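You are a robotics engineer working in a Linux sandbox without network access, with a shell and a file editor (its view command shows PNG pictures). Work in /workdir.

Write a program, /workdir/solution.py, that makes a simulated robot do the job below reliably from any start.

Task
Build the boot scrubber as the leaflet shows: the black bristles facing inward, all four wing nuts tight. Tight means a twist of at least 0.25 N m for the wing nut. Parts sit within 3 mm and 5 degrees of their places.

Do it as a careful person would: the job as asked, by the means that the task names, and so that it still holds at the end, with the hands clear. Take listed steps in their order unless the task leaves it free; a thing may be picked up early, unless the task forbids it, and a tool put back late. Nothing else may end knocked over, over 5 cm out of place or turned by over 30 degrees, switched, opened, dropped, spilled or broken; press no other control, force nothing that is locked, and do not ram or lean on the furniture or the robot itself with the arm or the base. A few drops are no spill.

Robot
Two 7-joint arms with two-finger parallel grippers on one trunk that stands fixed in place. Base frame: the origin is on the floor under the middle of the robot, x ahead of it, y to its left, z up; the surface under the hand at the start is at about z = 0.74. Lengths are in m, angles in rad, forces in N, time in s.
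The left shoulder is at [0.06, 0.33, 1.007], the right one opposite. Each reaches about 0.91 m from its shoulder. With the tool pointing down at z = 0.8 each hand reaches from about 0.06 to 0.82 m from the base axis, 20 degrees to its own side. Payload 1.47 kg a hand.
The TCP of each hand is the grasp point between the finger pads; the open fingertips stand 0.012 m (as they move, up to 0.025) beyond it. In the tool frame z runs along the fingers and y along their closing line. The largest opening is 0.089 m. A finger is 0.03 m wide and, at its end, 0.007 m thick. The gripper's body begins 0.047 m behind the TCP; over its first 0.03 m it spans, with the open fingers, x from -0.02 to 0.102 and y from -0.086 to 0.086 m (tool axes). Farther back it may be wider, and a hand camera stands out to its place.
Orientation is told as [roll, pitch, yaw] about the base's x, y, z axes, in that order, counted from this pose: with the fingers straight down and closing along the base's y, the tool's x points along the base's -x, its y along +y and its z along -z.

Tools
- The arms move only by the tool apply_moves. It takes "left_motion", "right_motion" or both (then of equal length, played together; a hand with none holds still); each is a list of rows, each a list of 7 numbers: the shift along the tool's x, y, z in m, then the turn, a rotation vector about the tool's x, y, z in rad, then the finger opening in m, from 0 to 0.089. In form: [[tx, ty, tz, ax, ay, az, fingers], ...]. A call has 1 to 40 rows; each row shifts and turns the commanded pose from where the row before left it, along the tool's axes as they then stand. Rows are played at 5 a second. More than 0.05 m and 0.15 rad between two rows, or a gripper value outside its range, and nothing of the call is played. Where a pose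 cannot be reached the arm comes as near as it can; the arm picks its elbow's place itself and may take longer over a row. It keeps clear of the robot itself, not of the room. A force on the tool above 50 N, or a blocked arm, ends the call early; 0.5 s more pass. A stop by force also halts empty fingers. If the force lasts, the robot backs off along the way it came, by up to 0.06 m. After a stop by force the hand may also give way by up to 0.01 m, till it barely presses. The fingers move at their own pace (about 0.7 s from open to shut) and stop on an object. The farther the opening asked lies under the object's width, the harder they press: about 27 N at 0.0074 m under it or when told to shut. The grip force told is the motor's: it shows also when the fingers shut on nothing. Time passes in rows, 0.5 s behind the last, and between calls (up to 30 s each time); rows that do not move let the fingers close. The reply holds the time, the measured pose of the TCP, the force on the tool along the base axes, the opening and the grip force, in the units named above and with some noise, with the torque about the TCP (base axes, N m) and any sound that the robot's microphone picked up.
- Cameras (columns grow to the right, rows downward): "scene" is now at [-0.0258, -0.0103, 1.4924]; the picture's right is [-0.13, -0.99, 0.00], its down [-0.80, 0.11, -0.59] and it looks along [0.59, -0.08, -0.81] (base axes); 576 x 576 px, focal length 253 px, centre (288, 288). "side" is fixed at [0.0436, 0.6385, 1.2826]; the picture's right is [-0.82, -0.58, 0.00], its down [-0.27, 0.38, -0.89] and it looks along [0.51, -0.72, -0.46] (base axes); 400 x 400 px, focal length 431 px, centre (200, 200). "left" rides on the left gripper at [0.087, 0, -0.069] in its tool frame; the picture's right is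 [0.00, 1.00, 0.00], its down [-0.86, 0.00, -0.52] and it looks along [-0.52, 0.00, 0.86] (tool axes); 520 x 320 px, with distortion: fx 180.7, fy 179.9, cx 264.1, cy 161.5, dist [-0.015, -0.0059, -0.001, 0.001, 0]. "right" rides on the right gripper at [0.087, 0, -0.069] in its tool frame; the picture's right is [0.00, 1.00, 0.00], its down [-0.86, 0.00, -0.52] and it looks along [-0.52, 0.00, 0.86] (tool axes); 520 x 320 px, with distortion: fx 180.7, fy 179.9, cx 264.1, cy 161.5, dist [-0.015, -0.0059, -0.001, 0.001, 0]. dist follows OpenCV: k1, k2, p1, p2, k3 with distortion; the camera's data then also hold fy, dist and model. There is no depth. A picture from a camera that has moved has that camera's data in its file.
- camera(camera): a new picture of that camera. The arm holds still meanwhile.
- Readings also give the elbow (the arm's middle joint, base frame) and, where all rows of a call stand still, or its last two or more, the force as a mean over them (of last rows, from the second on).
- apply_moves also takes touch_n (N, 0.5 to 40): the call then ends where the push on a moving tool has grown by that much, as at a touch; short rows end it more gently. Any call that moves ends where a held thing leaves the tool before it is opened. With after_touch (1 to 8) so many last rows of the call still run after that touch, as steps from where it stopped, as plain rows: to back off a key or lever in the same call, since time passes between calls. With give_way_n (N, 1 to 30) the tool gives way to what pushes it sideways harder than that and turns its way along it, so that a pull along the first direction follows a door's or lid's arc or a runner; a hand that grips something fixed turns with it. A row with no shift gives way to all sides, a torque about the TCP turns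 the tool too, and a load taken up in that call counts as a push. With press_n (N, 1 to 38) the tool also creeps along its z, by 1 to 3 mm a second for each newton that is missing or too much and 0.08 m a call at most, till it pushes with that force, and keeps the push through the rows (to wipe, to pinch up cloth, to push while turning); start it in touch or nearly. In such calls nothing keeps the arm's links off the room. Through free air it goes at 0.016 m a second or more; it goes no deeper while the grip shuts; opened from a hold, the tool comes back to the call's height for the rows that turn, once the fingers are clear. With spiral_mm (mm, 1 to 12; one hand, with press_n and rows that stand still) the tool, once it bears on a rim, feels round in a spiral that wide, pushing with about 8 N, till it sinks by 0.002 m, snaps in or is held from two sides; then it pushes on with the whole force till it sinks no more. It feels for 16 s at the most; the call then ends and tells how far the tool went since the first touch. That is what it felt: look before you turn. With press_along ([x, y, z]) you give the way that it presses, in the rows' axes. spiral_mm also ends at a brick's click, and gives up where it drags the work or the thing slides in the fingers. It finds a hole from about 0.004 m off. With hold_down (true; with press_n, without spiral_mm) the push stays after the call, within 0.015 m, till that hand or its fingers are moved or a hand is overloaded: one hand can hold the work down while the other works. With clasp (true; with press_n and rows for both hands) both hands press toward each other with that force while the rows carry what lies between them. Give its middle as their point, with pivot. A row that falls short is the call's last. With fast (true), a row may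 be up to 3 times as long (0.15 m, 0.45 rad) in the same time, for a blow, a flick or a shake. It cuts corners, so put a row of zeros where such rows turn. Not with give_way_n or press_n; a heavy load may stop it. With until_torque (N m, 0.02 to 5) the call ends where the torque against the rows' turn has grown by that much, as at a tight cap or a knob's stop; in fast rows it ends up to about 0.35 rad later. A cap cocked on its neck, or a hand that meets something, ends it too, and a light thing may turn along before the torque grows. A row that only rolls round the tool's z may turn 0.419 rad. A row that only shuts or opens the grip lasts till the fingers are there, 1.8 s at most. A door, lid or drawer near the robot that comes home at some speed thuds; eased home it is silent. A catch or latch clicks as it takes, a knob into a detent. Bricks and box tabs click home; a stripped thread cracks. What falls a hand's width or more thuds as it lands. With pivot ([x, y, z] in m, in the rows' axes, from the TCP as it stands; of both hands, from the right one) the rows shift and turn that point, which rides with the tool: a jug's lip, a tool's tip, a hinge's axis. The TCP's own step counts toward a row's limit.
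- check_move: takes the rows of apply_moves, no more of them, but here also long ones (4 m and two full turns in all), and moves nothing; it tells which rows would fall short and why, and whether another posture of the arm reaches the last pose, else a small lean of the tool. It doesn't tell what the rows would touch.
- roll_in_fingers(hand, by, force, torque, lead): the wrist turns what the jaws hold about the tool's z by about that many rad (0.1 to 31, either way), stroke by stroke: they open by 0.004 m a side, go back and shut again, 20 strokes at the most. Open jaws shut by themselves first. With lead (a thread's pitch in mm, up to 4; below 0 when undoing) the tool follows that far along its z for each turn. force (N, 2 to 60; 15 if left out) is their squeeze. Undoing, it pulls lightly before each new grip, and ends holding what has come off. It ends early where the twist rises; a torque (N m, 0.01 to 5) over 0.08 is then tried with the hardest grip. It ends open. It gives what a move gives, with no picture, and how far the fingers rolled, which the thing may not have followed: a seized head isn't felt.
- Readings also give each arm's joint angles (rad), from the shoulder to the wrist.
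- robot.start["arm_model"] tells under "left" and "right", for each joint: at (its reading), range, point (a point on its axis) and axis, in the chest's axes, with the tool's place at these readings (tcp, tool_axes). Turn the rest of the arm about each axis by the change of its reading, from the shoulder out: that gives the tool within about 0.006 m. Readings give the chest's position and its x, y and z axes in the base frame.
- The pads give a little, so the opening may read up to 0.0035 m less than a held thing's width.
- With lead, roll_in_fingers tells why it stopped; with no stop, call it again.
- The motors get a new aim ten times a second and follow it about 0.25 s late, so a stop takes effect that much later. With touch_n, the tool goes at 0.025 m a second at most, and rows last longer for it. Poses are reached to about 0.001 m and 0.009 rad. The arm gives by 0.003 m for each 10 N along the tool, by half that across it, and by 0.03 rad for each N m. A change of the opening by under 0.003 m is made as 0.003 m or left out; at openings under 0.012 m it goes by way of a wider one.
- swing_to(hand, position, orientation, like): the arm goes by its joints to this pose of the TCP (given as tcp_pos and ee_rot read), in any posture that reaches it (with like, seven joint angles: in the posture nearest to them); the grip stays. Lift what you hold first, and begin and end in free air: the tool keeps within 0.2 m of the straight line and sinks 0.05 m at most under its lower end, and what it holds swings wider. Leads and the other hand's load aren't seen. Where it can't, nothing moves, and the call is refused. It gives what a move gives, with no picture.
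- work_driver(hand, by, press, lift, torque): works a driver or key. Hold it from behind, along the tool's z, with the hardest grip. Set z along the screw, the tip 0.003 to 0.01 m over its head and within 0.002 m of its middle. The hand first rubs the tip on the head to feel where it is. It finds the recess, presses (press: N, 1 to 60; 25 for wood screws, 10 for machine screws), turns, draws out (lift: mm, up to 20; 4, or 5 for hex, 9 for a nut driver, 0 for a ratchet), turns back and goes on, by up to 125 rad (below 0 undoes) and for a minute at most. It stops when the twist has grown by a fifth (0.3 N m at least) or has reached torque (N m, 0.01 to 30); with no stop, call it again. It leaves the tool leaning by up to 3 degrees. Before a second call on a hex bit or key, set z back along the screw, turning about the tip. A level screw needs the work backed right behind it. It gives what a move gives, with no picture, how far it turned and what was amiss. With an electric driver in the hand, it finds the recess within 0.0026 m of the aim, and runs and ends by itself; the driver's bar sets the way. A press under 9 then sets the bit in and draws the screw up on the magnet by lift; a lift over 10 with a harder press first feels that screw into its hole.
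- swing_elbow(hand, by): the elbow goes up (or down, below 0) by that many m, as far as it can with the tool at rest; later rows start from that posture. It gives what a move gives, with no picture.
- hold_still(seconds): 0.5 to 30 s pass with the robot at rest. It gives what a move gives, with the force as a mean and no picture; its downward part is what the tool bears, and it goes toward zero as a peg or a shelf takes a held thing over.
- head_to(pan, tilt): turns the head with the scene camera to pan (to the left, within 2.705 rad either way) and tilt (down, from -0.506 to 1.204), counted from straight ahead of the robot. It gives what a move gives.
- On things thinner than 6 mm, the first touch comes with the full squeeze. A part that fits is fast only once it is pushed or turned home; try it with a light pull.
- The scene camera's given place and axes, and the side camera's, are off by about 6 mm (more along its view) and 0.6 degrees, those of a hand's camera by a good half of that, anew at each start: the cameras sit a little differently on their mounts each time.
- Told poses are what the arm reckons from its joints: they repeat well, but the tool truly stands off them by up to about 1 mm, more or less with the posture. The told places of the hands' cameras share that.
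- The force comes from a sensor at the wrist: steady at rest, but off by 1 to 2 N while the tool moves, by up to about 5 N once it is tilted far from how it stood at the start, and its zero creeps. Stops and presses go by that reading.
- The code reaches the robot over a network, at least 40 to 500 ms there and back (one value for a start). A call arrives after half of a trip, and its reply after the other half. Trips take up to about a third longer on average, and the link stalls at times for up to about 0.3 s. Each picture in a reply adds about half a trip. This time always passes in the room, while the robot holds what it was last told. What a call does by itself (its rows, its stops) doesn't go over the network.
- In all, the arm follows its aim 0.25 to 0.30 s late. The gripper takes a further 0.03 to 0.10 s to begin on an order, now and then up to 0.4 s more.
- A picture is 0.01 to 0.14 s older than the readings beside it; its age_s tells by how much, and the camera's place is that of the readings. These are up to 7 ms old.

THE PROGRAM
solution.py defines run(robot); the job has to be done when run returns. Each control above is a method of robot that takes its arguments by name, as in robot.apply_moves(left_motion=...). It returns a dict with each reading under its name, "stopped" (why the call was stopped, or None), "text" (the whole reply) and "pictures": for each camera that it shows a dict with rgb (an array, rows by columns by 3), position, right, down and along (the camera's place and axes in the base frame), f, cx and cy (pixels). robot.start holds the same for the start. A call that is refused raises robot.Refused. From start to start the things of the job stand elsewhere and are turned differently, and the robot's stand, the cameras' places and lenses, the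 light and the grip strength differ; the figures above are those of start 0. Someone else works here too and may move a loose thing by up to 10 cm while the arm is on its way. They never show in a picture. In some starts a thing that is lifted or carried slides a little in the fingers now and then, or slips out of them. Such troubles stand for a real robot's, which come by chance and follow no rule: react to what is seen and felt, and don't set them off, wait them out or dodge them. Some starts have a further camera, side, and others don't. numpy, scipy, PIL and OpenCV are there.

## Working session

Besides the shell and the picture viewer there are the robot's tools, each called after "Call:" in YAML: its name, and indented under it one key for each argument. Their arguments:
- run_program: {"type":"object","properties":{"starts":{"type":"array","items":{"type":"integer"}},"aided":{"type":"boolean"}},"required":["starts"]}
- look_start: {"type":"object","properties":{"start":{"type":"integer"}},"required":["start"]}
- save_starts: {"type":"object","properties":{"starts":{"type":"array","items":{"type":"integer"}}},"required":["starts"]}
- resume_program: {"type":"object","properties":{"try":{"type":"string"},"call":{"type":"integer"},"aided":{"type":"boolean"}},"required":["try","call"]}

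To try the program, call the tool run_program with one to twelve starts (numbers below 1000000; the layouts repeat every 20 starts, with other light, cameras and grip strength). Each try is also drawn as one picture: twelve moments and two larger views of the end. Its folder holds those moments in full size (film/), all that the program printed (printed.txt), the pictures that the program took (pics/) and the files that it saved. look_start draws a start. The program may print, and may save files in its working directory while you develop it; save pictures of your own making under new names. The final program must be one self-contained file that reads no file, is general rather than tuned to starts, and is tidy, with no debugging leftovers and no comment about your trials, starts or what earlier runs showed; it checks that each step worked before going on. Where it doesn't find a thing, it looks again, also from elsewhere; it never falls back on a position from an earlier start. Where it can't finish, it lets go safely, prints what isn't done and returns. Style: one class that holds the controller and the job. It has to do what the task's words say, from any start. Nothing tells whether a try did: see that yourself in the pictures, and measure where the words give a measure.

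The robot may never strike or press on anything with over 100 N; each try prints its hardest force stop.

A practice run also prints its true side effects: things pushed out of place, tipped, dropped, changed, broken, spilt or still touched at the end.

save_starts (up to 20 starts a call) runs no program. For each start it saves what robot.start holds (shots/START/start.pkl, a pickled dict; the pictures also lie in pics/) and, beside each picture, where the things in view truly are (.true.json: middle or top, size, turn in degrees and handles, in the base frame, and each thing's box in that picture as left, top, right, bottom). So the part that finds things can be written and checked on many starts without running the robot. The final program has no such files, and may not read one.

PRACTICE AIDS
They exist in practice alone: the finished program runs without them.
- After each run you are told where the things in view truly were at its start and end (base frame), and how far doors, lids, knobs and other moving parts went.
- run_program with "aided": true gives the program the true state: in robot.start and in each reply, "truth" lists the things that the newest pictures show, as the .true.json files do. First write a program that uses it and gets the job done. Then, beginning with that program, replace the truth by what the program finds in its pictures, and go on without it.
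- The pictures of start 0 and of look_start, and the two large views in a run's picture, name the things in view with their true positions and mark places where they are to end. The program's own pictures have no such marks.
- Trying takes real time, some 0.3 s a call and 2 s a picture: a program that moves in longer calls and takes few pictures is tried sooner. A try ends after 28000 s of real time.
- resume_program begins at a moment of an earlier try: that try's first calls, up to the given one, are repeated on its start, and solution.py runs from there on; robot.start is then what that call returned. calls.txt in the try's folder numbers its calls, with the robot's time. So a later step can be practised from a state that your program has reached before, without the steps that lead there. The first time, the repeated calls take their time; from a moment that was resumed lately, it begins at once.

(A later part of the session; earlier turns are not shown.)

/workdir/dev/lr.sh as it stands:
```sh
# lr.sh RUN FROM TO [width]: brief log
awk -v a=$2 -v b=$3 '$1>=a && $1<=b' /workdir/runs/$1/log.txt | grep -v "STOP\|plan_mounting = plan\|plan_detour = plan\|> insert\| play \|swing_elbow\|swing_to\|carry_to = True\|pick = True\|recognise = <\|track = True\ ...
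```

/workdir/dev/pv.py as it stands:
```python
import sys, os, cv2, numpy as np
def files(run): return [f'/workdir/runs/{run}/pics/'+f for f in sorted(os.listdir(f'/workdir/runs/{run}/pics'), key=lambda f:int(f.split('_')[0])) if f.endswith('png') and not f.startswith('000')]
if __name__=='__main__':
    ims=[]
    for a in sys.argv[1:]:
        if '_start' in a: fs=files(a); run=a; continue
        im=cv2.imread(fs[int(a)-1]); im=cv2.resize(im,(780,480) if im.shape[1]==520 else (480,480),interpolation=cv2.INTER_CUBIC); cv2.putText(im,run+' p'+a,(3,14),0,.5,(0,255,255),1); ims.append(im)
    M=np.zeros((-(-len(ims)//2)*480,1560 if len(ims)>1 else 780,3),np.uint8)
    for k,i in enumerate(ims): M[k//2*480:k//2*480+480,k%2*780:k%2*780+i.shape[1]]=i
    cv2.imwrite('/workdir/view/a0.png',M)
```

Call:
run_program:
  starts: [80,84,86,88,89,90,92,93,94,96,98,99]
  aided: true

```text
start 80: the program ran to its end; ended at 2439 s after 1063 calls; force stops 0; side effects: none; picture: runs/022_start80/film.png
truly, at the start (base frame, m): scrubber frame middle [0.481, -0.053, 0.794], turned -1.0 degrees; sole brush middle [0.565, 0.186, 0.761], turned -85.0 degrees; side brush middle [0.574, 0.292, 0.76], turned -78.0 degrees; sole brush middle [0.552, -0.247, 0.761], turned 98.0 degrees; side brush middle [0.693, -0.387, 0.76], turned -120.0 degrees; mud bar middle [0.392, 0.215, 0.766], turned -101.0 degrees; wing nut middle [0.663, -0.006, 0.751], turned -67.0 degrees; wing nut middle [0.347, -0.342, 0.751], turned 59.0 degrees; wing nut middle [0.343, -0.232, 0.751], turned -80.0 degrees; wing nut middle [0.408, -0.5, 0.751], turned 67.0 degrees; peg board middle [0.399, -0.305, 0.748], turned -90.0 degrees; slotted rest middle [0.392, 0.215, 0.748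], turned -101.0 degrees
truly, at the end (base frame, m): scrubber frame middle [0.481, -0.053, 0.794], turned -1.0 degrees; sole brush middle [0.449, -0.04, 0.773], turned 179.0 degrees; side brush middle [0.39, -0.039, 0.812], turned -1.0 degrees; sole brush middle [0.512, -0.041, 0.773], turned 179.0 degrees; side brush middle [0.573, -0.043, 0.812], turned 179.0 degrees; mud bar middle [0.479, -0.151, 0.774], turned 179.0 degrees; wing nut middle [0.663, -0.006, 0.751], turned -67.0 degrees; wing nut middle [0.584, -0.108, 0.843], turned 62.0 degrees; wing nut middle [0.343, -0.232, 0.751], turned -80.0 degrees; wing nut middle [0.375, -0.104, 0.843], turned 90.0 degrees; peg board middle [0.394, -0.314, 0.748], turned -94.0 degrees; slotted rest middle [0.392, 0.215, 0.748], turned -101.0 degrees
Not finished: a wing nut would not go into its place; still to be mounted: 2 x wing nut.

start 84: the program ran to its end; ended at 1307 s after 689 calls; force stops 0; side effects: none; picture: runs/022_start84/film.png
truly, at the start (base frame, m): scrubber frame middle [0.442, 0.019, 0.794], turned -89.0 degrees; sole brush middle [0.458, 0.239, 0.761], turned -88.0 degrees; side brush middle [0.445, 0.377, 0.76], turned 126.0 degrees; sole brush middle [0.481, -0.171, 0.761], turned -92.0 degrees; side brush middle [0.429, -0.357, 0.76], turned -168.0 degrees; mud bar middle [0.287, 0.277, 0.766], turned -87.0 degrees; wing nut middle [0.325, -0.296, 0.759], turned 173.0 degrees; wing nut middle [0.291, 0.018, 0.751], turned -78.0 degrees; wing nut middle [0.253, -0.203, 0.751], turned -78.0 degrees; wing nut middle [0.353, -0.393, 0.748], turned 77.0 degrees; peg board middle [0.303, -0.276, 0.748], turned -92.0 degrees; slotted rest middle [0.287, 0.277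, 0.748], turned -87.0 degrees
truly, at the end (base frame, m): scrubber frame middle [0.442, 0.019, 0.794], turned -89.0 degrees; sole brush middle [0.454, 0.05, 0.773], turned -89.0 degrees; side brush middle [0.454, 0.111, 0.812], turned -89.0 degrees; sole brush middle [0.455, -0.012, 0.773], turned -89.0 degrees; side brush middle [0.456, -0.072, 0.812], turned 91.0 degrees; mud bar middle [0.344, 0.018, 0.774], turned -89.0 degrees; wing nut middle [0.518, 0.125, 0.843], turned -178.0 degrees; wing nut middle [0.388, 0.123, 0.843], turned -80.0 degrees; wing nut middle [0.521, -0.085, 0.843], turned -111.0 degrees; wing nut middle [0.391, -0.087, 0.843], turned 39.0 degrees; slotted rest middle [0.292, 0.277, 0.748], turned -86.0 degrees; peg board middle [0.307, -0.277, 0.748], turned -92.0 degrees
The boot scrubber is built.

start 86: the program ran to its end; ended at 1316 s after 665 calls; force stops 0; side effects: none; picture: runs/022_start86/film.png
truly, at the start (base frame, m): scrubber frame middle [0.561, 0.03, 0.794], turned -90.0 degrees; sole brush middle [0.614, 0.236, 0.761], turned -107.0 degrees; side brush middle [0.647, 0.352, 0.76], turned 78.0 degrees; sole brush middle [0.599, -0.196, 0.761], turned 93.0 degrees; side brush middle [0.688, -0.343, 0.76], turned -22.0 degrees; mud bar middle [0.447, 0.312, 0.766], turned -94.0 degrees; wing nut middle [0.393, -0.093, 0.751], turned 125.0 degrees; wing nut middle [0.419, -0.366, 0.754], turned 24.0 degrees; wing nut middle [0.543, -0.266, 0.751], turned 45.0 degrees; wing nut middle [0.573, -0.469, 0.751], turned -5.0 degrees; slotted rest middle [0.447, 0.312, 0.748], turned -94.0 degrees; peg board middle [0.437, -0.264, 0.748], turned -80.0 degrees
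truly, at the end (base frame, m): scrubber frame middle [0.561, 0.03, 0.794], turned -90.0 degrees; sole brush middle [0.575, 0.061, 0.773], turned -90.0 degrees; side brush middle [0.575, 0.122, 0.812], turned -90.0 degrees; sole brush middle [0.575, -0.001, 0.773], turned 90.0 degrees; side brush middle [0.575, -0.061, 0.812], turned 90.0 degrees; mud bar middle [0.464, 0.031, 0.774], turned -90.0 degrees; wing nut middle [0.509, 0.135, 0.843], turned 128.0 degrees; wing nut middle [0.639, 0.135, 0.843], turned -20.0 degrees; wing nut middle [0.509, -0.075, 0.843], turned 40.0 degrees; wing nut middle [0.639, -0.075, 0.843], turned 8.0 degrees; slotted rest middle [0.447, 0.312, 0.748], turned -94.0 degrees; peg board middle [0.437, -0.264, 0.748], turned -80.0 degrees
The boot scrubber is built.

start 88: the program ran to its end; ended at 1393 s after 594 calls; force stops 0; side effects: none; picture: runs/022_start88/film.png
truly, at the start (base frame, m): scrubber frame middle [0.423, 0.005, 0.794], turned 173.0 degrees; sole brush middle [0.453, 0.194, 0.761], turned -85.0 degrees; side brush middle [0.503, 0.362, 0.76], turned 30.0 degrees; sole brush middle [0.477, -0.187, 0.761], turned -94.0 degrees; side brush middle [0.411, -0.392, 0.76], turned -8.0 degrees; mud bar middle [0.296, 0.286, 0.766], turned -80.0 degrees; wing nut middle [0.333, -0.45, 0.751], turned -177.0 degrees; wing nut middle [0.513, -0.264, 0.751], turned 51.0 degrees; wing nut middle [0.256, -0.472, 0.751], turned -84.0 degrees; wing nut middle [0.291, -0.203, 0.759], turned -20.0 degrees; scrubber leaflet middle [0.699, -0.008, 0.873], turned -92.0 degrees; peg board middle [0.294, -0.284, 0.748], turned -76.0 degrees; slotted rest middle [0.296, 0.286, 0.748], turned -80.0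 degrees
truly, at the end (base frame, m): scrubber frame middle [0.423, 0.004, 0.794], turned 173.0 degrees; sole brush middle [0.391, -0.004, 0.773], turned 173.0 degrees; side brush middle [0.332, 0.003, 0.812], turned -7.0 degrees; sole brush middle [0.453, -0.012, 0.773], turned -7.0 degrees; side brush middle [0.512, -0.02, 0.812], turned 173.0 degrees; mud bar middle [0.436, 0.101, 0.774], turned 173.0 degrees; wing nut middle [0.309, -0.059, 0.843], turned -118.0 degrees; wing nut middle [0.518, -0.086, 0.843], turned 61.0 degrees; wing nut middle [0.534, 0.043, 0.843], turned -31.0 degrees; wing nut middle [0.326, 0.07, 0.843], turned 0.0 degrees; slotted rest middle [0.298, 0.286, 0.748], turned -81.0 degrees; peg board middle [0.295, -0.284, 0.748], turned -76.0 degrees
The boot scrubber is built.

start 89: the program ran to its end; ended at 9230 s after 3893 calls; force stops 0; side effects: none; picture: runs/022_start89/film.png
truly, at the start (base frame, m): scrubber frame middle [0.488, 0.031, 0.794], turned -96.0 degrees; sole brush middle [0.564, 0.249, 0.761], turned -98.0 degrees; side brush middle [0.434, 0.407, 0.76], turned -7.0 degrees; sole brush middle [0.485, -0.176, 0.761], turned -87.0 degrees; side brush middle [0.508, -0.283, 0.76], turned -77.0 degrees; mud bar middle [0.349, 0.294, 0.766], turned -96.0 degrees; wing nut middle [0.384, -0.365, 0.754], turned -18.0 degrees; wing nut middle [0.318, -0.015, 0.751], turned 93.0 degrees; wing nut middle [0.438, -0.407, 0.751], turned -31.0 degrees; wing nut middle [0.495, -0.387, 0.751], turned -106.0 degrees; peg board middle [0.349, -0.255, 0.748], turned -90.0 degrees; slotted rest middle [0.349, 0.294, 0.748], turned -96.0 degrees
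truly, at the end (base frame, m): scrubber frame middle [0.489, 0.031, 0.794], turned -95.0 degrees; sole brush middle [0.503, 0.061, 0.773], turned -95.0 degrees; side brush middle [0.51, 0.12, 0.812], turned -95.0 degrees; sole brush middle [0.498, 0.0, 0.773], turned -95.0 degrees; side brush middle [0.493, -0.061, 0.812], turned 85.0 degrees; mud bar middle [0.392, 0.041, 0.774], turned -96.0 degrees; wing nut middle [0.446, 0.141, 0.843], turned -57.0 degrees; wing nut middle [0.427, -0.068, 0.843], turned 57.0 degrees; wing nut middle [0.402, 0.191, 0.748], turned 119.0 degrees; wing nut middle [0.556, -0.08, 0.843], turned -86.0 degrees; slotted rest middle [0.349, 0.295, 0.748], turned -95.0 degrees; peg board middle [0.349, -0.255, 0.748], turned -90.0 degrees
Not finished: a wing nut would not go into its place; still to be mounted: 1 x wing nut.

start 90: the program ran to its end; ended at 1274 s after 676 calls; force stops 0; side effects: none; picture: runs/022_start90/film.png
truly, at the start (base frame, m): scrubber frame middle [0.394, 0.133, 0.794], turned -89.0 degrees; sole brush middle [0.45, 0.328, 0.761], turned -94.0 degrees; side brush middle [0.502, 0.421, 0.76], turned -92.0 degrees; sole brush middle [0.438, -0.056, 0.761], turned -89.0 degrees; side brush middle [0.405, -0.263, 0.76], turned -2.0 degrees; mud bar middle [0.304, 0.443, 0.766], turned -89.0 degrees; wing nut middle [0.253, 0.022, 0.751], turned 86.0 degrees; wing nut middle [0.347, -0.185, 0.749], turned -90.0 degrees; wing nut middle [0.259, -0.184, 0.751], turned -164.0 degrees; wing nut middle [0.52, -0.28, 0.751], turned 94.0 degrees; peg board middle [0.305, -0.2, 0.748], turned -89.0 degrees; slotted rest middle [0.304, 0.443, 0.748], turned -89.0 degrees; scrubber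 leaflet middle [0.678, 0.027, 0.873], turned -95.0 degrees
truly, at the end (base frame, m): scrubber frame middle [0.394, 0.133, 0.794], turned -89.0 degrees; sole brush middle [0.407, 0.165, 0.773], turned -89.0 degrees; side brush middle [0.407, 0.225, 0.812], turned -90.0 degrees; sole brush middle [0.407, 0.102, 0.773], turned -90.0 degrees; side brush middle [0.408, 0.042, 0.812], turned 90.0 degrees; mud bar middle [0.297, 0.132, 0.774], turned -89.0 degrees; wing nut middle [0.343, 0.028, 0.843], turned 62.0 degrees; wing nut middle [0.471, 0.239, 0.843], turned -117.0 degrees; wing nut middle [0.341, 0.238, 0.843], turned -140.0 degrees; wing nut middle [0.473, 0.029, 0.843], turned 95.0 degrees; slotted rest middle [0.304, 0.443, 0.748], turned -89.0 degrees; peg board middle [0.305, -0.2, 0.748], turned -89.0 degrees
The boot scrubber is built.

start 92: the program ran to its end; ended at 1309 s after 689 calls; force stops 0; side effects: none; picture: runs/022_start92/film.png
truly, at the start (base frame, m): scrubber frame middle [0.479, -0.041, 0.794], turned -180.0 degrees; sole brush middle [0.518, 0.17, 0.761], turned 122.0 degrees; side brush middle [0.459, 0.335, 0.76], turned -54.0 degrees; sole brush middle [0.539, -0.211, 0.761], turned 98.0 degrees; side brush middle [0.501, -0.422, 0.76], turned -27.0 degrees; mud bar middle [0.365, 0.16, 0.766], turned -98.0 degrees; wing nut middle [0.346, -0.488, 0.751], turned 7.0 degrees; wing nut middle [0.378, -0.528, 0.751], turned 3.0 degrees; wing nut middle [0.509, -0.284, 0.751], turned 4.0 degrees; wing nut middle [0.312, -0.378, 0.759], turned -34.0 degrees; slotted rest middle [0.365, 0.16, 0.748], turned -98.0 degrees; peg board middle [0.293, -0.33, 0.748], turned -82.0 degrees; scrubber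 leaflet middle [0.749, -0.065, 0.873], turned -92.0 degrees
truly, at the end (base frame, m): scrubber frame middle [0.479, -0.041, 0.794], turned -180.0 degrees; sole brush middle [0.51, -0.054, 0.773], turned -180.0 degrees; side brush middle [0.571, -0.054, 0.812], turned -180.0 degrees; sole brush middle [0.447, -0.054, 0.773], turned -180.0 degrees; side brush middle [0.388, -0.055, 0.812], turned 0.0 degrees; mud bar middle [0.478, 0.056, 0.774], turned -179.0 degrees; wing nut middle [0.374, -0.119, 0.843], turned 33.0 degrees; wing nut middle [0.584, -0.118, 0.843], turned 40.0 degrees; wing nut middle [0.374, 0.011, 0.843], turned 3.0 degrees; peg board middle [0.298, -0.333, 0.748], turned -82.0 degrees
The boot scrubber is built.

start 93: the program ran to its end; ended at 1152 s after 611 calls; force stops 0; side effects: none; picture: runs/022_start93/film.png
truly, at the start (base frame, m): scrubber frame middle [0.411, 0.08, 0.794], turned -89.0 degrees; sole brush middle [0.477, 0.322, 0.761], turned -130.0 degrees; side brush middle [0.504, 0.465, 0.76], turned -95.0 degrees; sole brush middle [0.588, 0.083, 0.761], turned -1.0 degrees; side brush middle [0.512, -0.189, 0.76], turned -85.0 degrees; mud bar middle [0.341, 0.336, 0.766], turned -95.0 degrees; wing nut middle [0.368, -0.232, 0.759], turned 114.0 degrees; wing nut middle [0.526, -0.309, 0.751], turned -172.0 degrees; wing nut middle [0.481, -0.256, 0.751], turned 166.0 degrees; wing nut middle [0.411, -0.391, 0.751], turned 100.0 degrees; peg board middle [0.357, -0.199, 0.748], turned -93.0 degrees; slotted rest middle [0.341, 0.336, 0.748], turned -95.0 degrees
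truly, at the end (base frame, m): scrubber frame middle [0.411, 0.08, 0.794], turned -89.0 degrees; sole brush middle [0.423, 0.11, 0.773], turned -89.0 degrees; side brush middle [0.423, 0.171, 0.812], turned -89.0 degrees; sole brush middle [0.424, 0.048, 0.773], turned -89.0 degrees; side brush middle [0.424, -0.011, 0.812], turned 90.0 degrees; mud bar middle [0.313, 0.079, 0.774], turned -89.0 degrees; wing nut middle [0.487, 0.186, 0.843], turned 126.0 degrees; wing nut middle [0.36, -0.026, 0.843], turned -140.0 degrees; wing nut middle [0.49, -0.024, 0.843], turned 154.0 degrees; wing nut middle [0.357, 0.184, 0.843], turned 155.0 degrees; slotted rest middle [0.34, 0.337, 0.748], turned -94.0 degrees; peg board middle [0.357, -0.199, 0.748], turned -93.0 degrees
The boot scrubber is built.

start 94: the program ran to its end; ended at 1272 s after 658 calls; force stops 0; side effects: none; picture: runs/022_start94/film.png
truly, at the start (base frame, m): scrubber frame middle [0.405, -0.081, 0.794], turned -91.0 degrees; sole brush middle [0.482, 0.127, 0.761], turned 102.0 degrees; side brush middle [0.478, 0.264, 0.76], turned -59.0 degrees; sole brush middle [0.431, -0.309, 0.761], turned -88.0 degrees; side brush middle [0.449, -0.471, 0.76], turned 171.0 degrees; mud bar middle [0.278, 0.214, 0.766], turned -94.0 degrees; wing nut middle [0.285, -0.519, 0.751], turned 165.0 degrees; wing nut middle [0.245, -0.217, 0.751], turned 62.0 degrees; wing nut middle [0.248, -0.385, 0.751], turned 108.0 degrees; wing nut middle [0.298, -0.298, 0.759], turned 79.0 degrees; scrubber leaflet middle [0.777, -0.034, 0.873], turned -88.0 degrees; slotted rest middle [0.278, 0.214, 0.748], turned -94.0 degrees; peg board middle [0.299, -0.355, 0.748], turned -90.0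 degrees
truly, at the end (base frame, m): scrubber frame middle [0.405, -0.081, 0.794], turned -92.0 degrees; sole brush middle [0.419, -0.051, 0.773], turned 88.0 degrees; side brush middle [0.421, 0.01, 0.812], turned -91.0 degrees; sole brush middle [0.416, -0.113, 0.773], turned -92.0 degrees; side brush middle [0.416, -0.173, 0.812], turned 88.0 degrees; mud bar middle [0.308, -0.078, 0.774], turned -92.0 degrees; wing nut middle [0.35, -0.185, 0.843], turned -142.0 degrees; wing nut middle [0.355, 0.025, 0.843], turned 65.0 degrees; wing nut middle [0.48, -0.188, 0.843], turned 131.0 degrees; wing nut middle [0.485, 0.021, 0.843], turned 104.0 degrees; peg board middle [0.299, -0.355, 0.748], turned -90.0 degrees; slotted rest middle [0.278, 0.214, 0.748], turned -94.0 degrees
The boot scrubber is built.

start 96: the program ran to its end; ended at 1349 s after 710 calls; force stops 0; side effects: none; picture: runs/022_start96/film.png
truly, at the start (base frame, m): scrubber frame middle [0.501, 0.034, 0.794], turned -97.0 degrees; sole brush middle [0.499, 0.23, 0.761], turned -93.0 degrees; side brush middle [0.635, 0.372, 0.76], turned -20.0 degrees; sole brush middle [0.539, -0.18, 0.761], turned -79.0 degrees; side brush middle [0.597, -0.273, 0.76], turned -90.0 degrees; mud bar middle [0.327, 0.313, 0.766], turned -94.0 degrees; wing nut middle [0.571, -0.345, 0.751], turned 53.0 degrees; wing nut middle [0.501, -0.436, 0.751], turned -63.0 degrees; wing nut middle [0.364, -0.34, 0.759], turned -49.0 degrees; wing nut middle [0.327, -0.428, 0.751], turned -123.0 degrees; peg board middle [0.365, -0.271, 0.748], turned -90.0 degrees; slotted rest middle [0.327, 0.313, 0.748], turned -94.0 degrees
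truly, at the end (base frame, m): scrubber frame middle [0.501, 0.034, 0.794], turned -97.0 degrees; sole brush middle [0.517, 0.063, 0.773], turned -97.0 degrees; side brush middle [0.524, 0.123, 0.812], turned -97.0 degrees; sole brush middle [0.509, 0.002, 0.773], turned -97.0 degrees; side brush middle [0.503, -0.058, 0.812], turned 83.0 degrees; mud bar middle [0.404, 0.045, 0.774], turned -97.0 degrees; wing nut middle [0.565, -0.079, 0.843], turned 54.0 degrees; wing nut middle [0.461, 0.145, 0.843], turned -36.0 degrees; wing nut middle [0.59, 0.129, 0.843], turned -36.0 degrees; wing nut middle [0.436, -0.064, 0.843], turned -93.0 degrees; slotted rest middle [0.338, 0.312, 0.748], turned -98.0 degrees; peg board middle [0.365, -0.27, 0.748], turned -90.0 degrees
The boot scrubber is built.

start 98: the program ran to its end; ended at 1322 s after 708 calls; force stops 0; side effects: none; picture: runs/022_start98/film.png
truly, at the start (base frame, m): scrubber frame middle [0.544, 0.041, 0.794], turned -90.0 degrees; sole brush middle [0.661, 0.253, 0.761], turned -106.0 degrees; side brush middle [0.76, 0.395, 0.76], turned -62.0 degrees; sole brush middle [0.591, -0.162, 0.761], turned -92.0 degrees; side brush middle [0.589, -0.271, 0.76], turned -89.0 degrees; mud bar middle [0.437, 0.268, 0.766], turned -103.0 degrees; wing nut middle [0.403, -0.08, 0.751], turned 90.0 degrees; wing nut middle [0.505, -0.405, 0.751], turned -83.0 degrees; wing nut middle [0.638, -0.38, 0.751], turned -63.0 degrees; wing nut middle [0.447, -0.411, 0.751], turned 17.0 degrees; peg board middle [0.449, -0.255, 0.748], turned -90.0 degrees; slotted rest middle [0.437, 0.268, 0.748], turned -103.0 degrees
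truly, at the end (base frame, m): scrubber frame middle [0.544, 0.041, 0.794], turned -90.0 degrees; sole brush middle [0.557, 0.072, 0.773], turned -91.0 degrees; side brush middle [0.557, 0.132, 0.812], turned -90.0 degrees; sole brush middle [0.557, 0.009, 0.773], turned -90.0 degrees; side brush middle [0.557, -0.05, 0.812], turned 90.0 degrees; mud bar middle [0.446, 0.042, 0.774], turned -90.0 degrees; wing nut middle [0.491, -0.064, 0.843], turned 65.0 degrees; wing nut middle [0.492, 0.146, 0.843], turned -56.0 degrees; wing nut middle [0.621, -0.065, 0.843], turned -49.0 degrees; wing nut middle [0.622, 0.145, 0.843], turned 3.0 degrees; slotted rest middle [0.437, 0.268, 0.748], turned -103.0 degrees; peg board middle [0.452, -0.255, 0.748], turned -89.0 degrees
The boot scrubber is built.

start 99: the program ran to its end; ended at 1342 s after 698 calls; force stops 0; side effects: none; picture: runs/022_start99/film.png
truly, at the start (base frame, m): scrubber frame middle [0.507, -0.007, 0.794], turned -87.0 degrees; sole brush middle [0.559, 0.212, 0.761], turned -86.0 degrees; side brush middle [0.574, 0.374, 0.76], turned -166.0 degrees; sole brush middle [0.489, -0.217, 0.761], turned -80.0 degrees; side brush middle [0.474, -0.369, 0.76], turned 23.0 degrees; mud bar middle [0.388, 0.289, 0.766], turned -83.0 degrees; wing nut middle [0.36, -0.05, 0.751], turned -95.0 degrees; wing nut middle [0.596, -0.359, 0.751], turned 56.0 degrees; wing nut middle [0.302, -0.024, 0.751], turned 121.0 degrees; wing nut middle [0.282, -0.405, 0.751], turned -135.0 degrees; peg board middle [0.349, -0.305, 0.748], turned -90.0 degrees; slotted rest middle [0.388, 0.289, 0.748], turned -83.0 degrees; scrubber leaflet middle [0.796, -0.095, 0.873], turned -93.0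 degrees
truly, at the end (base frame, m): scrubber frame middle [0.508, -0.007, 0.794], turned -87.0 degrees; sole brush middle [0.518, 0.025, 0.773], turned -87.0 degrees; side brush middle [0.515, 0.085, 0.812], turned -87.0 degrees; sole brush middle [0.522, -0.038, 0.773], turned -87.0 degrees; side brush middle [0.526, -0.096, 0.812], turned 93.0 degrees; mud bar middle [0.41, -0.012, 0.774], turned -87.0 degrees; wing nut middle [0.449, 0.095, 0.843], turned -113.0 degrees; wing nut middle [0.591, -0.107, 0.843], turned -55.0 degrees; wing nut middle [0.461, -0.115, 0.843], turned 66.0 degrees; wing nut middle [0.579, 0.103, 0.843], turned -170.0 degrees; peg board middle [0.349, -0.305, 0.748], turned -90.0 degrees; slotted rest middle [0.387, 0.289, 0.748], turned -83.0 degrees
The boot scrubber is built.
```

```bash
cd /workdir/dev; grep -n "> mount" ../runs/022_start80/log.txt; sh lr.sh 022_start80 400 720 200| grep -v CHECK | head -90
```

```text
15:  32 p 12     84  > mount sole brush
61:  69 p 24    162  > mount sole brush
90:  95 p 32    222  > mount mud bar
120: 122 p 40    285  > mount side brush
153: 150 p 48    361  > mount side brush
196: 190 p 60    461  > mount wing nut
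290: 325 p 78    732  > mount wing nut
361: 445 p 88    982  > mount wing nut
 441 p 86 974 tighten = .600 N<.584 -.109 .832 y-119 t0>
 445 p 88 982 inspect N<.584 -.108 .832 y-117 t0> ERR[-0 -0 -0.2] tt0
 445 p 88 982 seat_of = 0 N<.584 -.108 .832 y-117 t0>
 445 p 88 982 fasten N<.584 -.108 .832 y-117 t0>
 445 p 88 982 mount = None 
 445 p 88 982 > mount N
 445 p 88 982 plan_mounting = None N<.368 .017 .740 y89 t0>
 451 p 90 1002 inspect N<.453 -.019 .807 y107 t130> ERR[ 82 91 -42. ] tt0
 451 p 90 1002 plan_mounting = None N<.453 -.019 .807 y107 t130>
 457 p 90 1010 PICK plan(left c27 seatNone ax1 w0.018 op0.025 gc2 <.449 -.008 .827 y83 t162> tw5 -> <.504 .134 .777 y-6 t152> tw3.2)
 466 p 91 1035 pick = False N<.452 -.019 .808 y106 t129>
 470 p 93 1042 inspect N<.455 -.020 .811 y116 t125> ERR[ 84. 91 -38.2] tt0
 470 p 93 1042 plan_mounting = None N<.455 -.020 .811 y116 t125>
 479 p 93 1052 PICK plan(left c23 seatNone ax1 w0.020 op0.034 gc2 <.463 -.009 .823 y89 t169> tw5 -> <.498 .128 .772 y89 t180> tw5.1)
 488 p 94 1089 pick = False N<.456 -.020 .811 y115 t125>
 492 p 96 1096 inspect N<.456 -.022 .806 y124 t121> ERR[ 83 90 -41.9] tt0
 492 p 96 1096 plan_mounting = None N<.456 -.022 .806 y124 t121>
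 498 p 96 1107 PICK plan(left c24 seatNone ax1 w0.020 op0.034 gc1 <.462 -.009 .816 y92 t169> tw5 -> <.498 .128 .769 y92 t180> tw5.2)
 507 p 97 1143 pick = False N<.455 -.023 .806 y124 t122>
 511 p 99 1150 inspect N<.454 -.022 .806 y133 t122> ERR[ 82 89 -42.3] tt0
 511 p 99 1150 plan_mounting = None N<.454 -.022 .806 y133 t122>
 514 p 99 1150 PICK plan(left c29 seatNone ax1 w0.008 op0.015 gc4 <.445 -.037 .833 y-66 t148> tw2 -> <.522 .136 .783 y83 t140> tw4.7)
 521 p100 1168 pick = False N<.454 -.024 .806 y133 t122>
 525 p102 1178 inspect N<.452 -.024 .814 y126 t127> ERR[ 78 87 -34.5] tt0
 525 p102 1178 plan_mounting = None N<.452 -.024 .814 y126 t127>
 537 p102 1188 PICK plan(left c23 seatNone ax1 w0.020 op0.034 gc2 <.456 -.012 .826 y-78 t169> tw2 -> <.497 .128 .772 y-78 t180> tw2.2)
 545 p103 1220 pick = False N<.452 -.024 .814 y127 t126>
 549 p105 1228 inspect N<.450 -.024 .811 y144 t120> ERR[ 76 88 -36.5] tt0
 549 p105 1228 plan_mounting = None N<.450 -.024 .811 y144 t120>
 550 p105 1228 PICK plan(left c30 seatNone ax1 w0.014 op0.021 gc4 <.431 -.020 .842 y-64 t150> tw3 -> <.520 .117 .785 y85 t140> tw4.9)
 557 p106 1244 pick = False N<.449 -.022 .812 y143 t120>
 561 p108 1253 inspect N<.452 -.024 .811 y139 t121> ERR[ 80. 88 -37.4] tt0
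 561 p108 1253 plan_mounting = None N<.452 -.024 .811 y139 t121>
 567 p108 1264 PICK plan(left c30 seatNone ax1 w0.007 op0.014 gc4 <.437 -.033 .839 y-67 t148> tw2 -> <.524 .130 .782 y82 t138> tw4.8)
 577 p109 1282 pick = False N<.451 -.022 .812 y138 t121>
 581 p111 1292 inspect N<.452 -.023 .813 y138 t123> ERR[ 79 89 -35.4] tt0
 581 p111 1292 plan_mounting = None N<.452 -.023 .813 y138 t123>
 585 p111 1292 PICK plan(left c30 seatNone ax1 w0.011 op0.018 gc4 <.438 -.032 .841 y-66 t149> tw2 -> <.523 .130 .782 y83 t139> tw4.8)
 594 p112 1313 pick = False N<.451 -.023 .812 y138 t123>
 598 p114 1322 inspect N<.451 -.023 .813 y132 t128> ERR[ 77 88 -35.6] tt0
 598 p114 1322 plan_mounting = None N<.451 -.023 .813 y132 t128>
 610 p114 1332 PICK plan(left c27 seatNone ax1 w0.018 op0.025 gc3 <.447 -.027 .835 y-68 t159> tw2 -> <.512 .131 .779 y82 t150> tw4.8)
 618 p115 1354 pick = False N<.451 -.024 .814 y132 t125>
 622 p117 1363 inspect N<.451 -.023 .814 y136 t127> ERR[ 78 89 -34.9] tt0
 622 p117 1363 plan_mounting = None N<.451 -.023 .814 y136 t127>
 628 p117 1363 PICK plan(left c27 seatNone ax1 w0.018 op0.025 gc2 <.448 -.026 .831 y-65 t156> tw2 -> <.511 .131 .775 y85 t146> tw4.9)
 636 p118 1385 pick = False N<.452 -.023 .814 y137 t126>
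 640 p120 1394 inspect N<.452 -.023 .814 y133 t128> ERR[ 78 89. -35.5] tt0
 640 p120 1394 plan_mounting = None N<.452 -.023 .814 y133 t128>
 650 p120 1404 PICK plan(left c27 seatNone ax1 w0.018 op0.025 gc2 <.442 -.025 .842 y-61 t151> tw2 -> <.516 .125 .786 y89 t143> tw4.8)
 661 p121 1429 pick = False N<.452 -.024 .813 y135 t128>
 665 p123 1438 inspect N<.452 -.022 .806 y137 t120> ERR[ 77 90 -42.2] tt0
 665 p123 1438 plan_mounting = None N<.452 -.022 .806 y137 t120>
 672 p123 1449 PICK plan(left c26 seatNone ax1 w0.020 op0.034 gc3 <.457 -.013 .823 y-74 t164> tw2 -> <.500 .123 .777 y15 t168> tw3.8)
 680 p124 1475 pick = False N<.453 -.022 .806 y136 t122>
 684 p126 1484 inspect N<.453 -.021 .807 y130 t129> ERR[ 78 90 -42.5] tt0
 684 p126 1484 plan_mounting = None N<.453 -.021 .807 y130 t129>
 695 p126 1494 PICK plan(left c25 seatNone ax1 w0.020 op0.034 gc3 <.456 -.008 .826 y-72 t164> tw2 -> <.495 .121 .779 y17 t168> tw3.8)
 704 p127 1525 pick = False N<.454 -.022 .807 y129 t131>
 708 p129 1533 inspect N<.453 -.022 .806 y106 t132> ERR[ 78 88 -43.3] tt0
 708 p129 1533 plan_mounting = None N<.453 -.022 .806 y106 t132>
 717 p129 1545 PICK plan(left c24 seatNone ax1 w0.018 op0.032 gc2 <.454 -.011 .824 y-85 t179> tw2 -> <.496 .128 .778 y-85 t168> tw2.1)
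```

View /workdir/runs/022_start80/film.png

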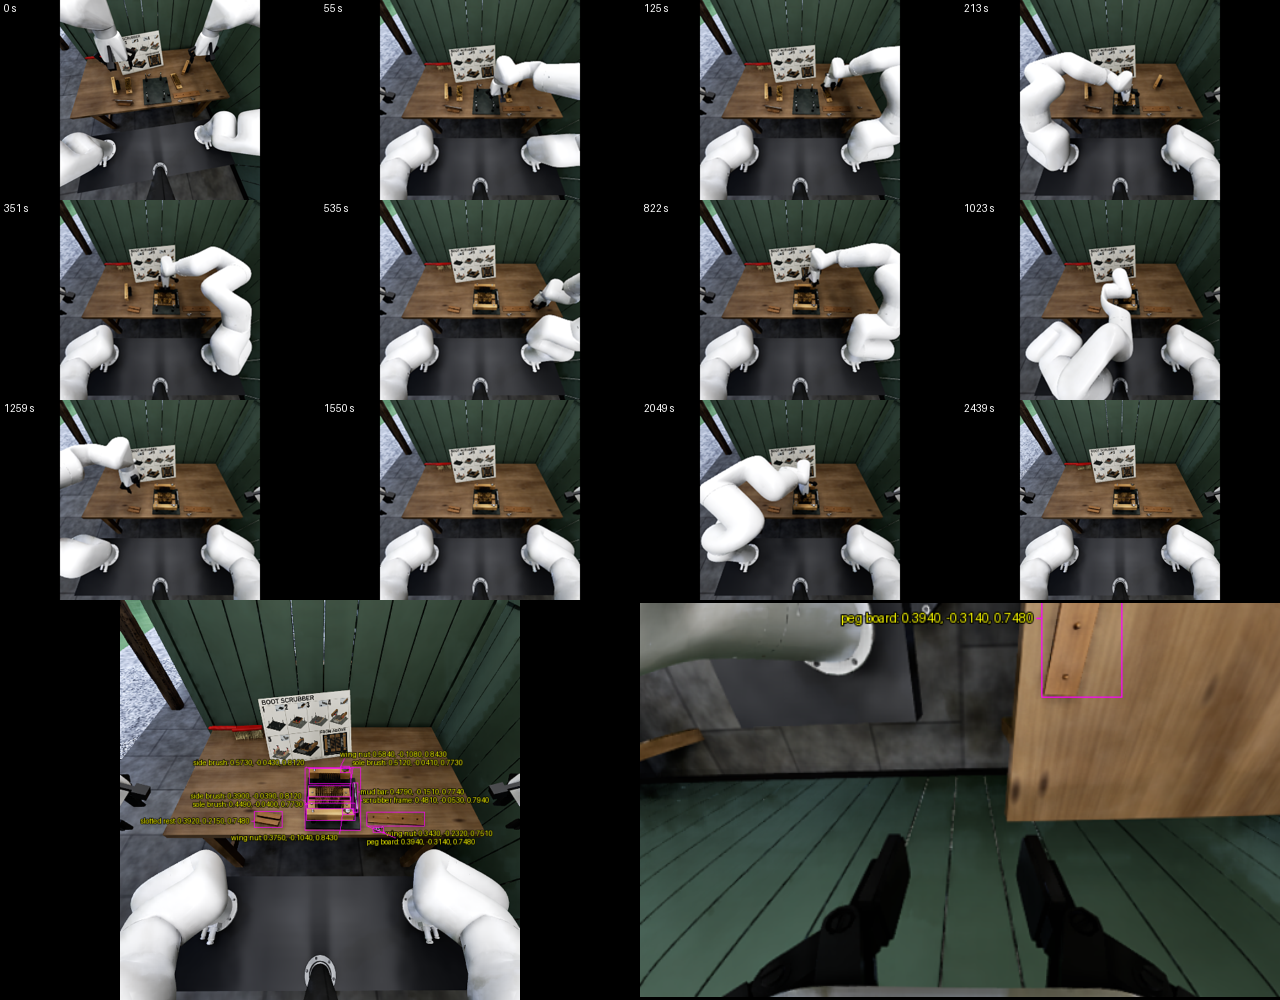

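```bash
cd /workdir/dev; grep " survey" ../runs/022_start80/log.txt | cut -c1-900; awk '$1>=445 && $1<=470' ../runs/022_start80/log.txt | grep -v CHECK | cut -c1-250; python pv.py 022_start80 12 89 90 91
```

```text
  32 p 12     84  survey = None frame<0.4816 -0.0408 0.7399 y88.9 t0.1> hand brush<0.9691 0.4611 0.7400 y89.8 t0.0> leaflet<0.7555 0.0434 0.7400 y-80.1 t0.0> sole brush<0.5773 -0.2469 0.7400 y-172.1 t0.0> sole brush<0.5963 0.1888 0.7400 y0.9 t0.0> side brush<0.5999 0.3086 0.7400 y-167.1 t0.0> side brush<0.7220 -0.3760 0.7400 y149.8 t0.0> peg board<0.4227 -0.3062 0.7400 y-88.7 t0.0> rest<0.4207 0.2157 0.7400 y-101.3 t0.0> mud bar<0.4207 0.2157 0.7440 y-101.3 t0.0> wing nut<0.3713 -0.3430 0.7400 y-116.3 t0.0> wing nut<0.3680 -0.2321 0.7400 y97.8 t0.0> wing nut<0.4312 -0.4993 0.7400 y67.2 t0.0> wing nut<0.3684 0.0175 0.7400 y89.5 t0.0> cpu4.5
 445 p 88    982     track_frame = True frame<0.4815 -0.0412 0.7399 y88.9 t0.1> cpu0.1 sup [0.75] 1
 445 p 88    982     recognise = <0.5848 -0.1081 0.8323 y-117.0 t0.3>  wing nut<0.5847 -0.1092 0.8322 y-119.0 t0.3> cpu0.8 sup [0.68, 0.39, 0.38, 0.56, 0.41, 0.44, 0.48, 0.68] 10
 445 p 88    982    inspect = True  wing nut<0.5848 -0.1081 0.8323 y-117.0 t0.3> ERR[-0.1 -0.1 -0.2] tt0 cpu1.0
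 445 p 88    982    seat_of = 0  wing nut<0.5848 -0.1081 0.8323 y-117.0 t0.3> cpu0.0
 445 p 88    982   fasten = True  wing nut<0.5848 -0.1081 0.8323 y-117.0 t0.3> cpu1.3
 445 p 88    982  mount = None  cpu9.8
 445 p 88    982  > mount wing nut
 445 p 88    982   plan_mounting = None  wing nut<0.3684 0.0175 0.7400 y89.5 t0.0> cpu1.1
 447 p 88    989       swing_to right [-0.63, -0.864, -0.04, 2.487, -0.03, 1.515, -2.201] [-0.0941, -0.2211, 1.237]
 451 p 90   1002    track_frame = True frame<0.4821 -0.0413 0.7399 y88.8 t0.1> cpu0.1 sup [0.82] 1
 451 p 90   1002    recognise = <0.4530 -0.0190 0.8078 y107.1 t130.7>  wing nut<0.3684 0.0175 0.7400 y89.5 t0.0> cpu0.5 sup [0.32, 0.64, 0.71, 0.67] 4
 451 p 90   1002   inspect = True  wing nut<0.4530 -0.0190 0.8078 y107.1 t130.7> ERR[ 82.4  91.7 -42. ] tt0 cpu0.7
 451 p 90   1002   seat_of = None  wing nut<0.4530 -0.0190 0.8078 y107.1 t130.7> cpu0.0
 451 p 90   1002   plan_mounting = None  wing nut<0.4530 -0.0190 0.8078 y107.1 t130.7> cpu0.8
 453 p 90   1010       swing_to left [-0.634, -0.86, -0.042, 2.484, -0.03, 1.518, -2.204] [-0.0929, 0.2208, 1.238]
 457 p 90   1010   plan_detour = plan(left c27.0 seatNone ax1 w0.018 op0.025 gc2.7 <0.4498 -0.0084 0.8278 y83.9 t162.5> tw5.4 -> <0.5041 0.1349 0.7779 y-6.1 t152.2> tw3.2)  wing nut<0.4530 -0.0190 0.8078 y107.1 t130.7> cpu3.1
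 457 p 90   1010   > pick wing nut<0.4530 -0.0190 0.8078 y107.1 t130.7> plan(left c27.0 seatNone ax1 w0.018 op0.025 gc2.7 <0.4498 -0.0084 0.8278 y83.9 t162.5> tw5.4 -> <0.5041 0.1349 0.7779 y-6.1 t152.2> tw3.2)
 460 p 90   1027       swing_elbow left [-1.44, -0.265, 2.211, 2.293, 0.028, 0.449, 2.25] [0.0881, 0.218, 1.2819]
 461 p 91   1027    track = True  wing nut<0.4523 -0.0196 0.8085 y106.7 t129.0> ERR[ 81.8  91.2 -41.1] tt0 cpu0.0 sup [0.67] 1
 462 p 91   1029      play 2 {'touch_n': 6} z0.8450 w0.0252 F [-0.7, -0.9, 0.0] T [0.13, -0.1, 0.03] tw5.41
 463 p 91   1030      play 4 {'touch_n': 6} z0.8286 w0.0252 F [-0.4, -0.8, 0.1] T [0.12, -0.05, 0.03] tw5.41
 466 p 91   1035   pick = False  wing nut<0.4523 -0.0196 0.8085 y106.7 t129.0> cpu0.1
 470 p 93   1042    track_frame = True frame<0.4814 -0.0412 0.7399 y88.8 t0.1> cpu0.0 sup [0.7] 1
 470 p 93   1042    recognise = <0.4559 -0.0207 0.8110 y116.2 t125.9>  wing nut<0.4523 -0.0196 0.8085 y106.7 t129.0> cpu0.4 sup [0.78, 0.45, 0.71, 0.65] 4
 470 p 93   1042   inspect = True  wing nut<0.4559 -0.0207 0.8110 y116.2 t125.9> ERR[ 84.   91.2 -38.2] tt0 cpu0.5
 470 p 93   1042   seat_of = None  wing nut<0.4559 -0.0207 0.8110 y116.2 t125.9> cpu0.0
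 470 p 93   1042   plan_mounting = None  wing nut<0.4559 -0.0207 0.8110 y116.2 t125.9> cpu1.3
```

View /workdir/view/a0.png

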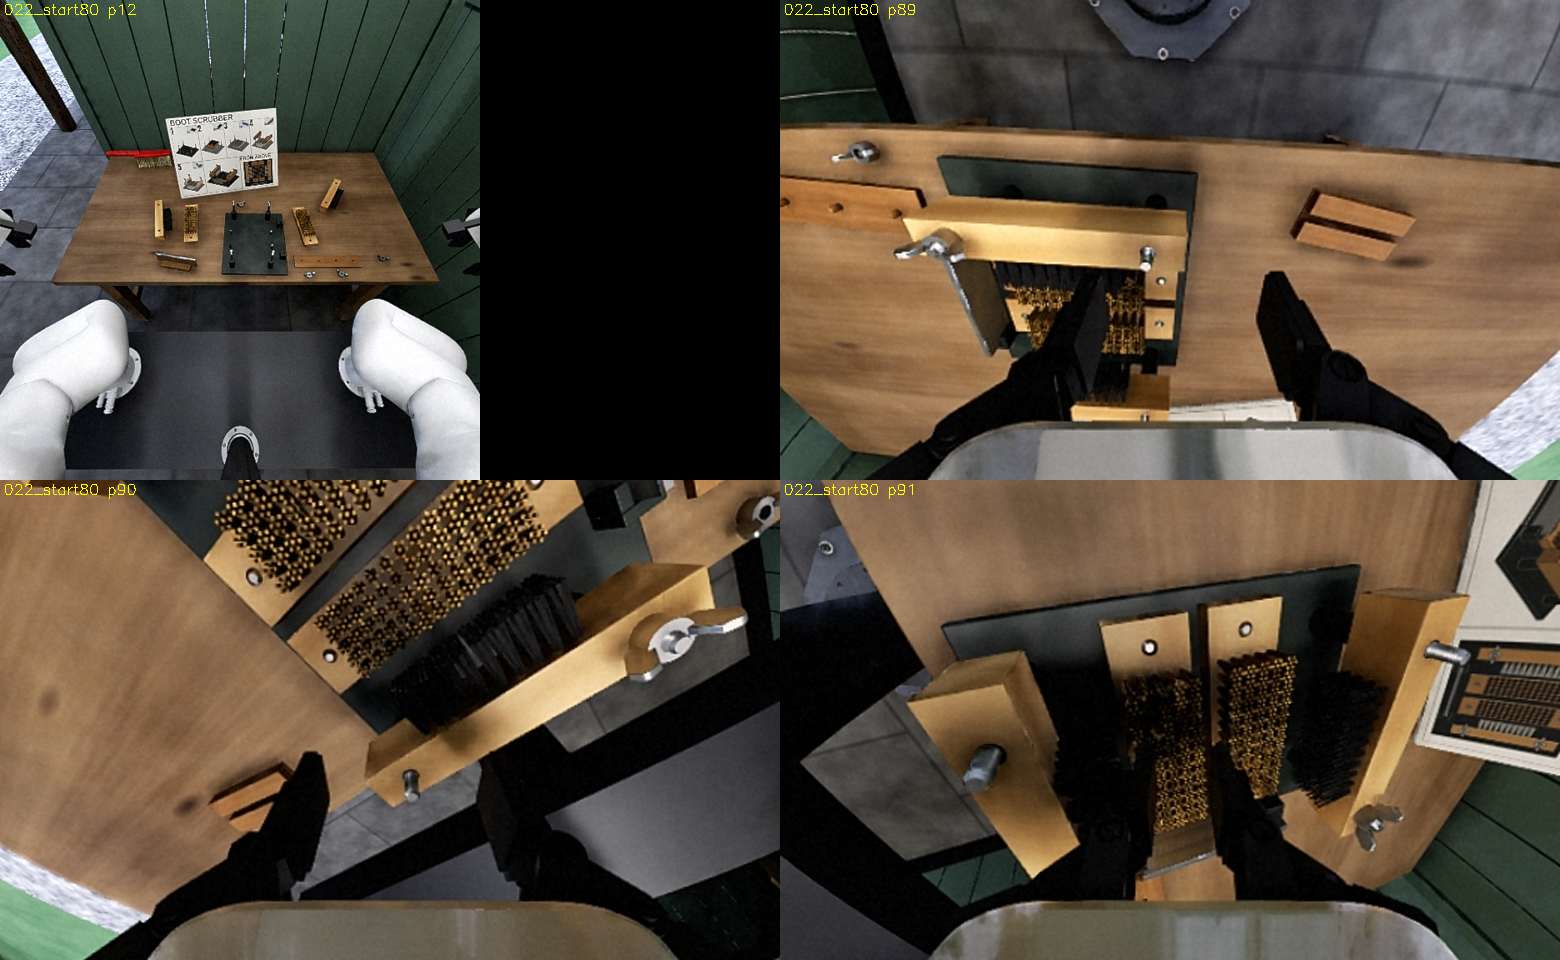

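```bash
cd /workdir/dev; grep -n "> mount" ../runs/022_start89/log.txt; grep " survey" ../runs/022_start89/log.txt | cut -c1-900;
```

```text
16:  33 p 12     81  > mount sole brush
46:  57 p 20    130  > mount sole brush
133: 125 p 36    287  > mount mud bar
166: 153 p 44    344  > mount side brush
196: 178 p 52    406  > mount side brush
233: 213 p 63    488  > mount wing nut
302: 325 p 73    696  > mount wing nut
366: 433 p 83    899  > mount wing nut
576: 702 p129   1419  > mount wing nut
  33 p 12     81  survey = None frame<0.4997 0.0295 0.7400 y-5.8 t0.1> hand brush<0.8874 0.5084 0.7400 y91.3 t0.0> leaflet<0.6344 -0.0774 0.7400 y-86.2 t0.0> sole brush<0.4858 -0.1773 0.7400 y-177.5 t0.0> sole brush<0.5660 0.2495 0.7400 y-7.2 t0.0> side brush<0.5089 -0.2705 0.7400 y-167.0 t0.0> side brush<0.4214 0.4115 0.7400 y-97.8 t0.0> peg board<0.3512 -0.2588 0.7400 y-89.5 t0.0> rest<0.3514 0.2974 0.7400 y85.8 t0.0> mud bar<0.3514 0.2974 0.7440 y85.8 t0.0> wing nut<0.4949 -0.3889 0.7400 y-88.2 t0.0> wing nut<0.4400 -0.4108 0.7400 y-26.7 t0.0> wing nut<0.3148 -0.0145 0.7400 y77.9 t0.0> wing nut<0.3927 -0.3706 0.7400 y-12.1 t0.0> cpu4.6
```

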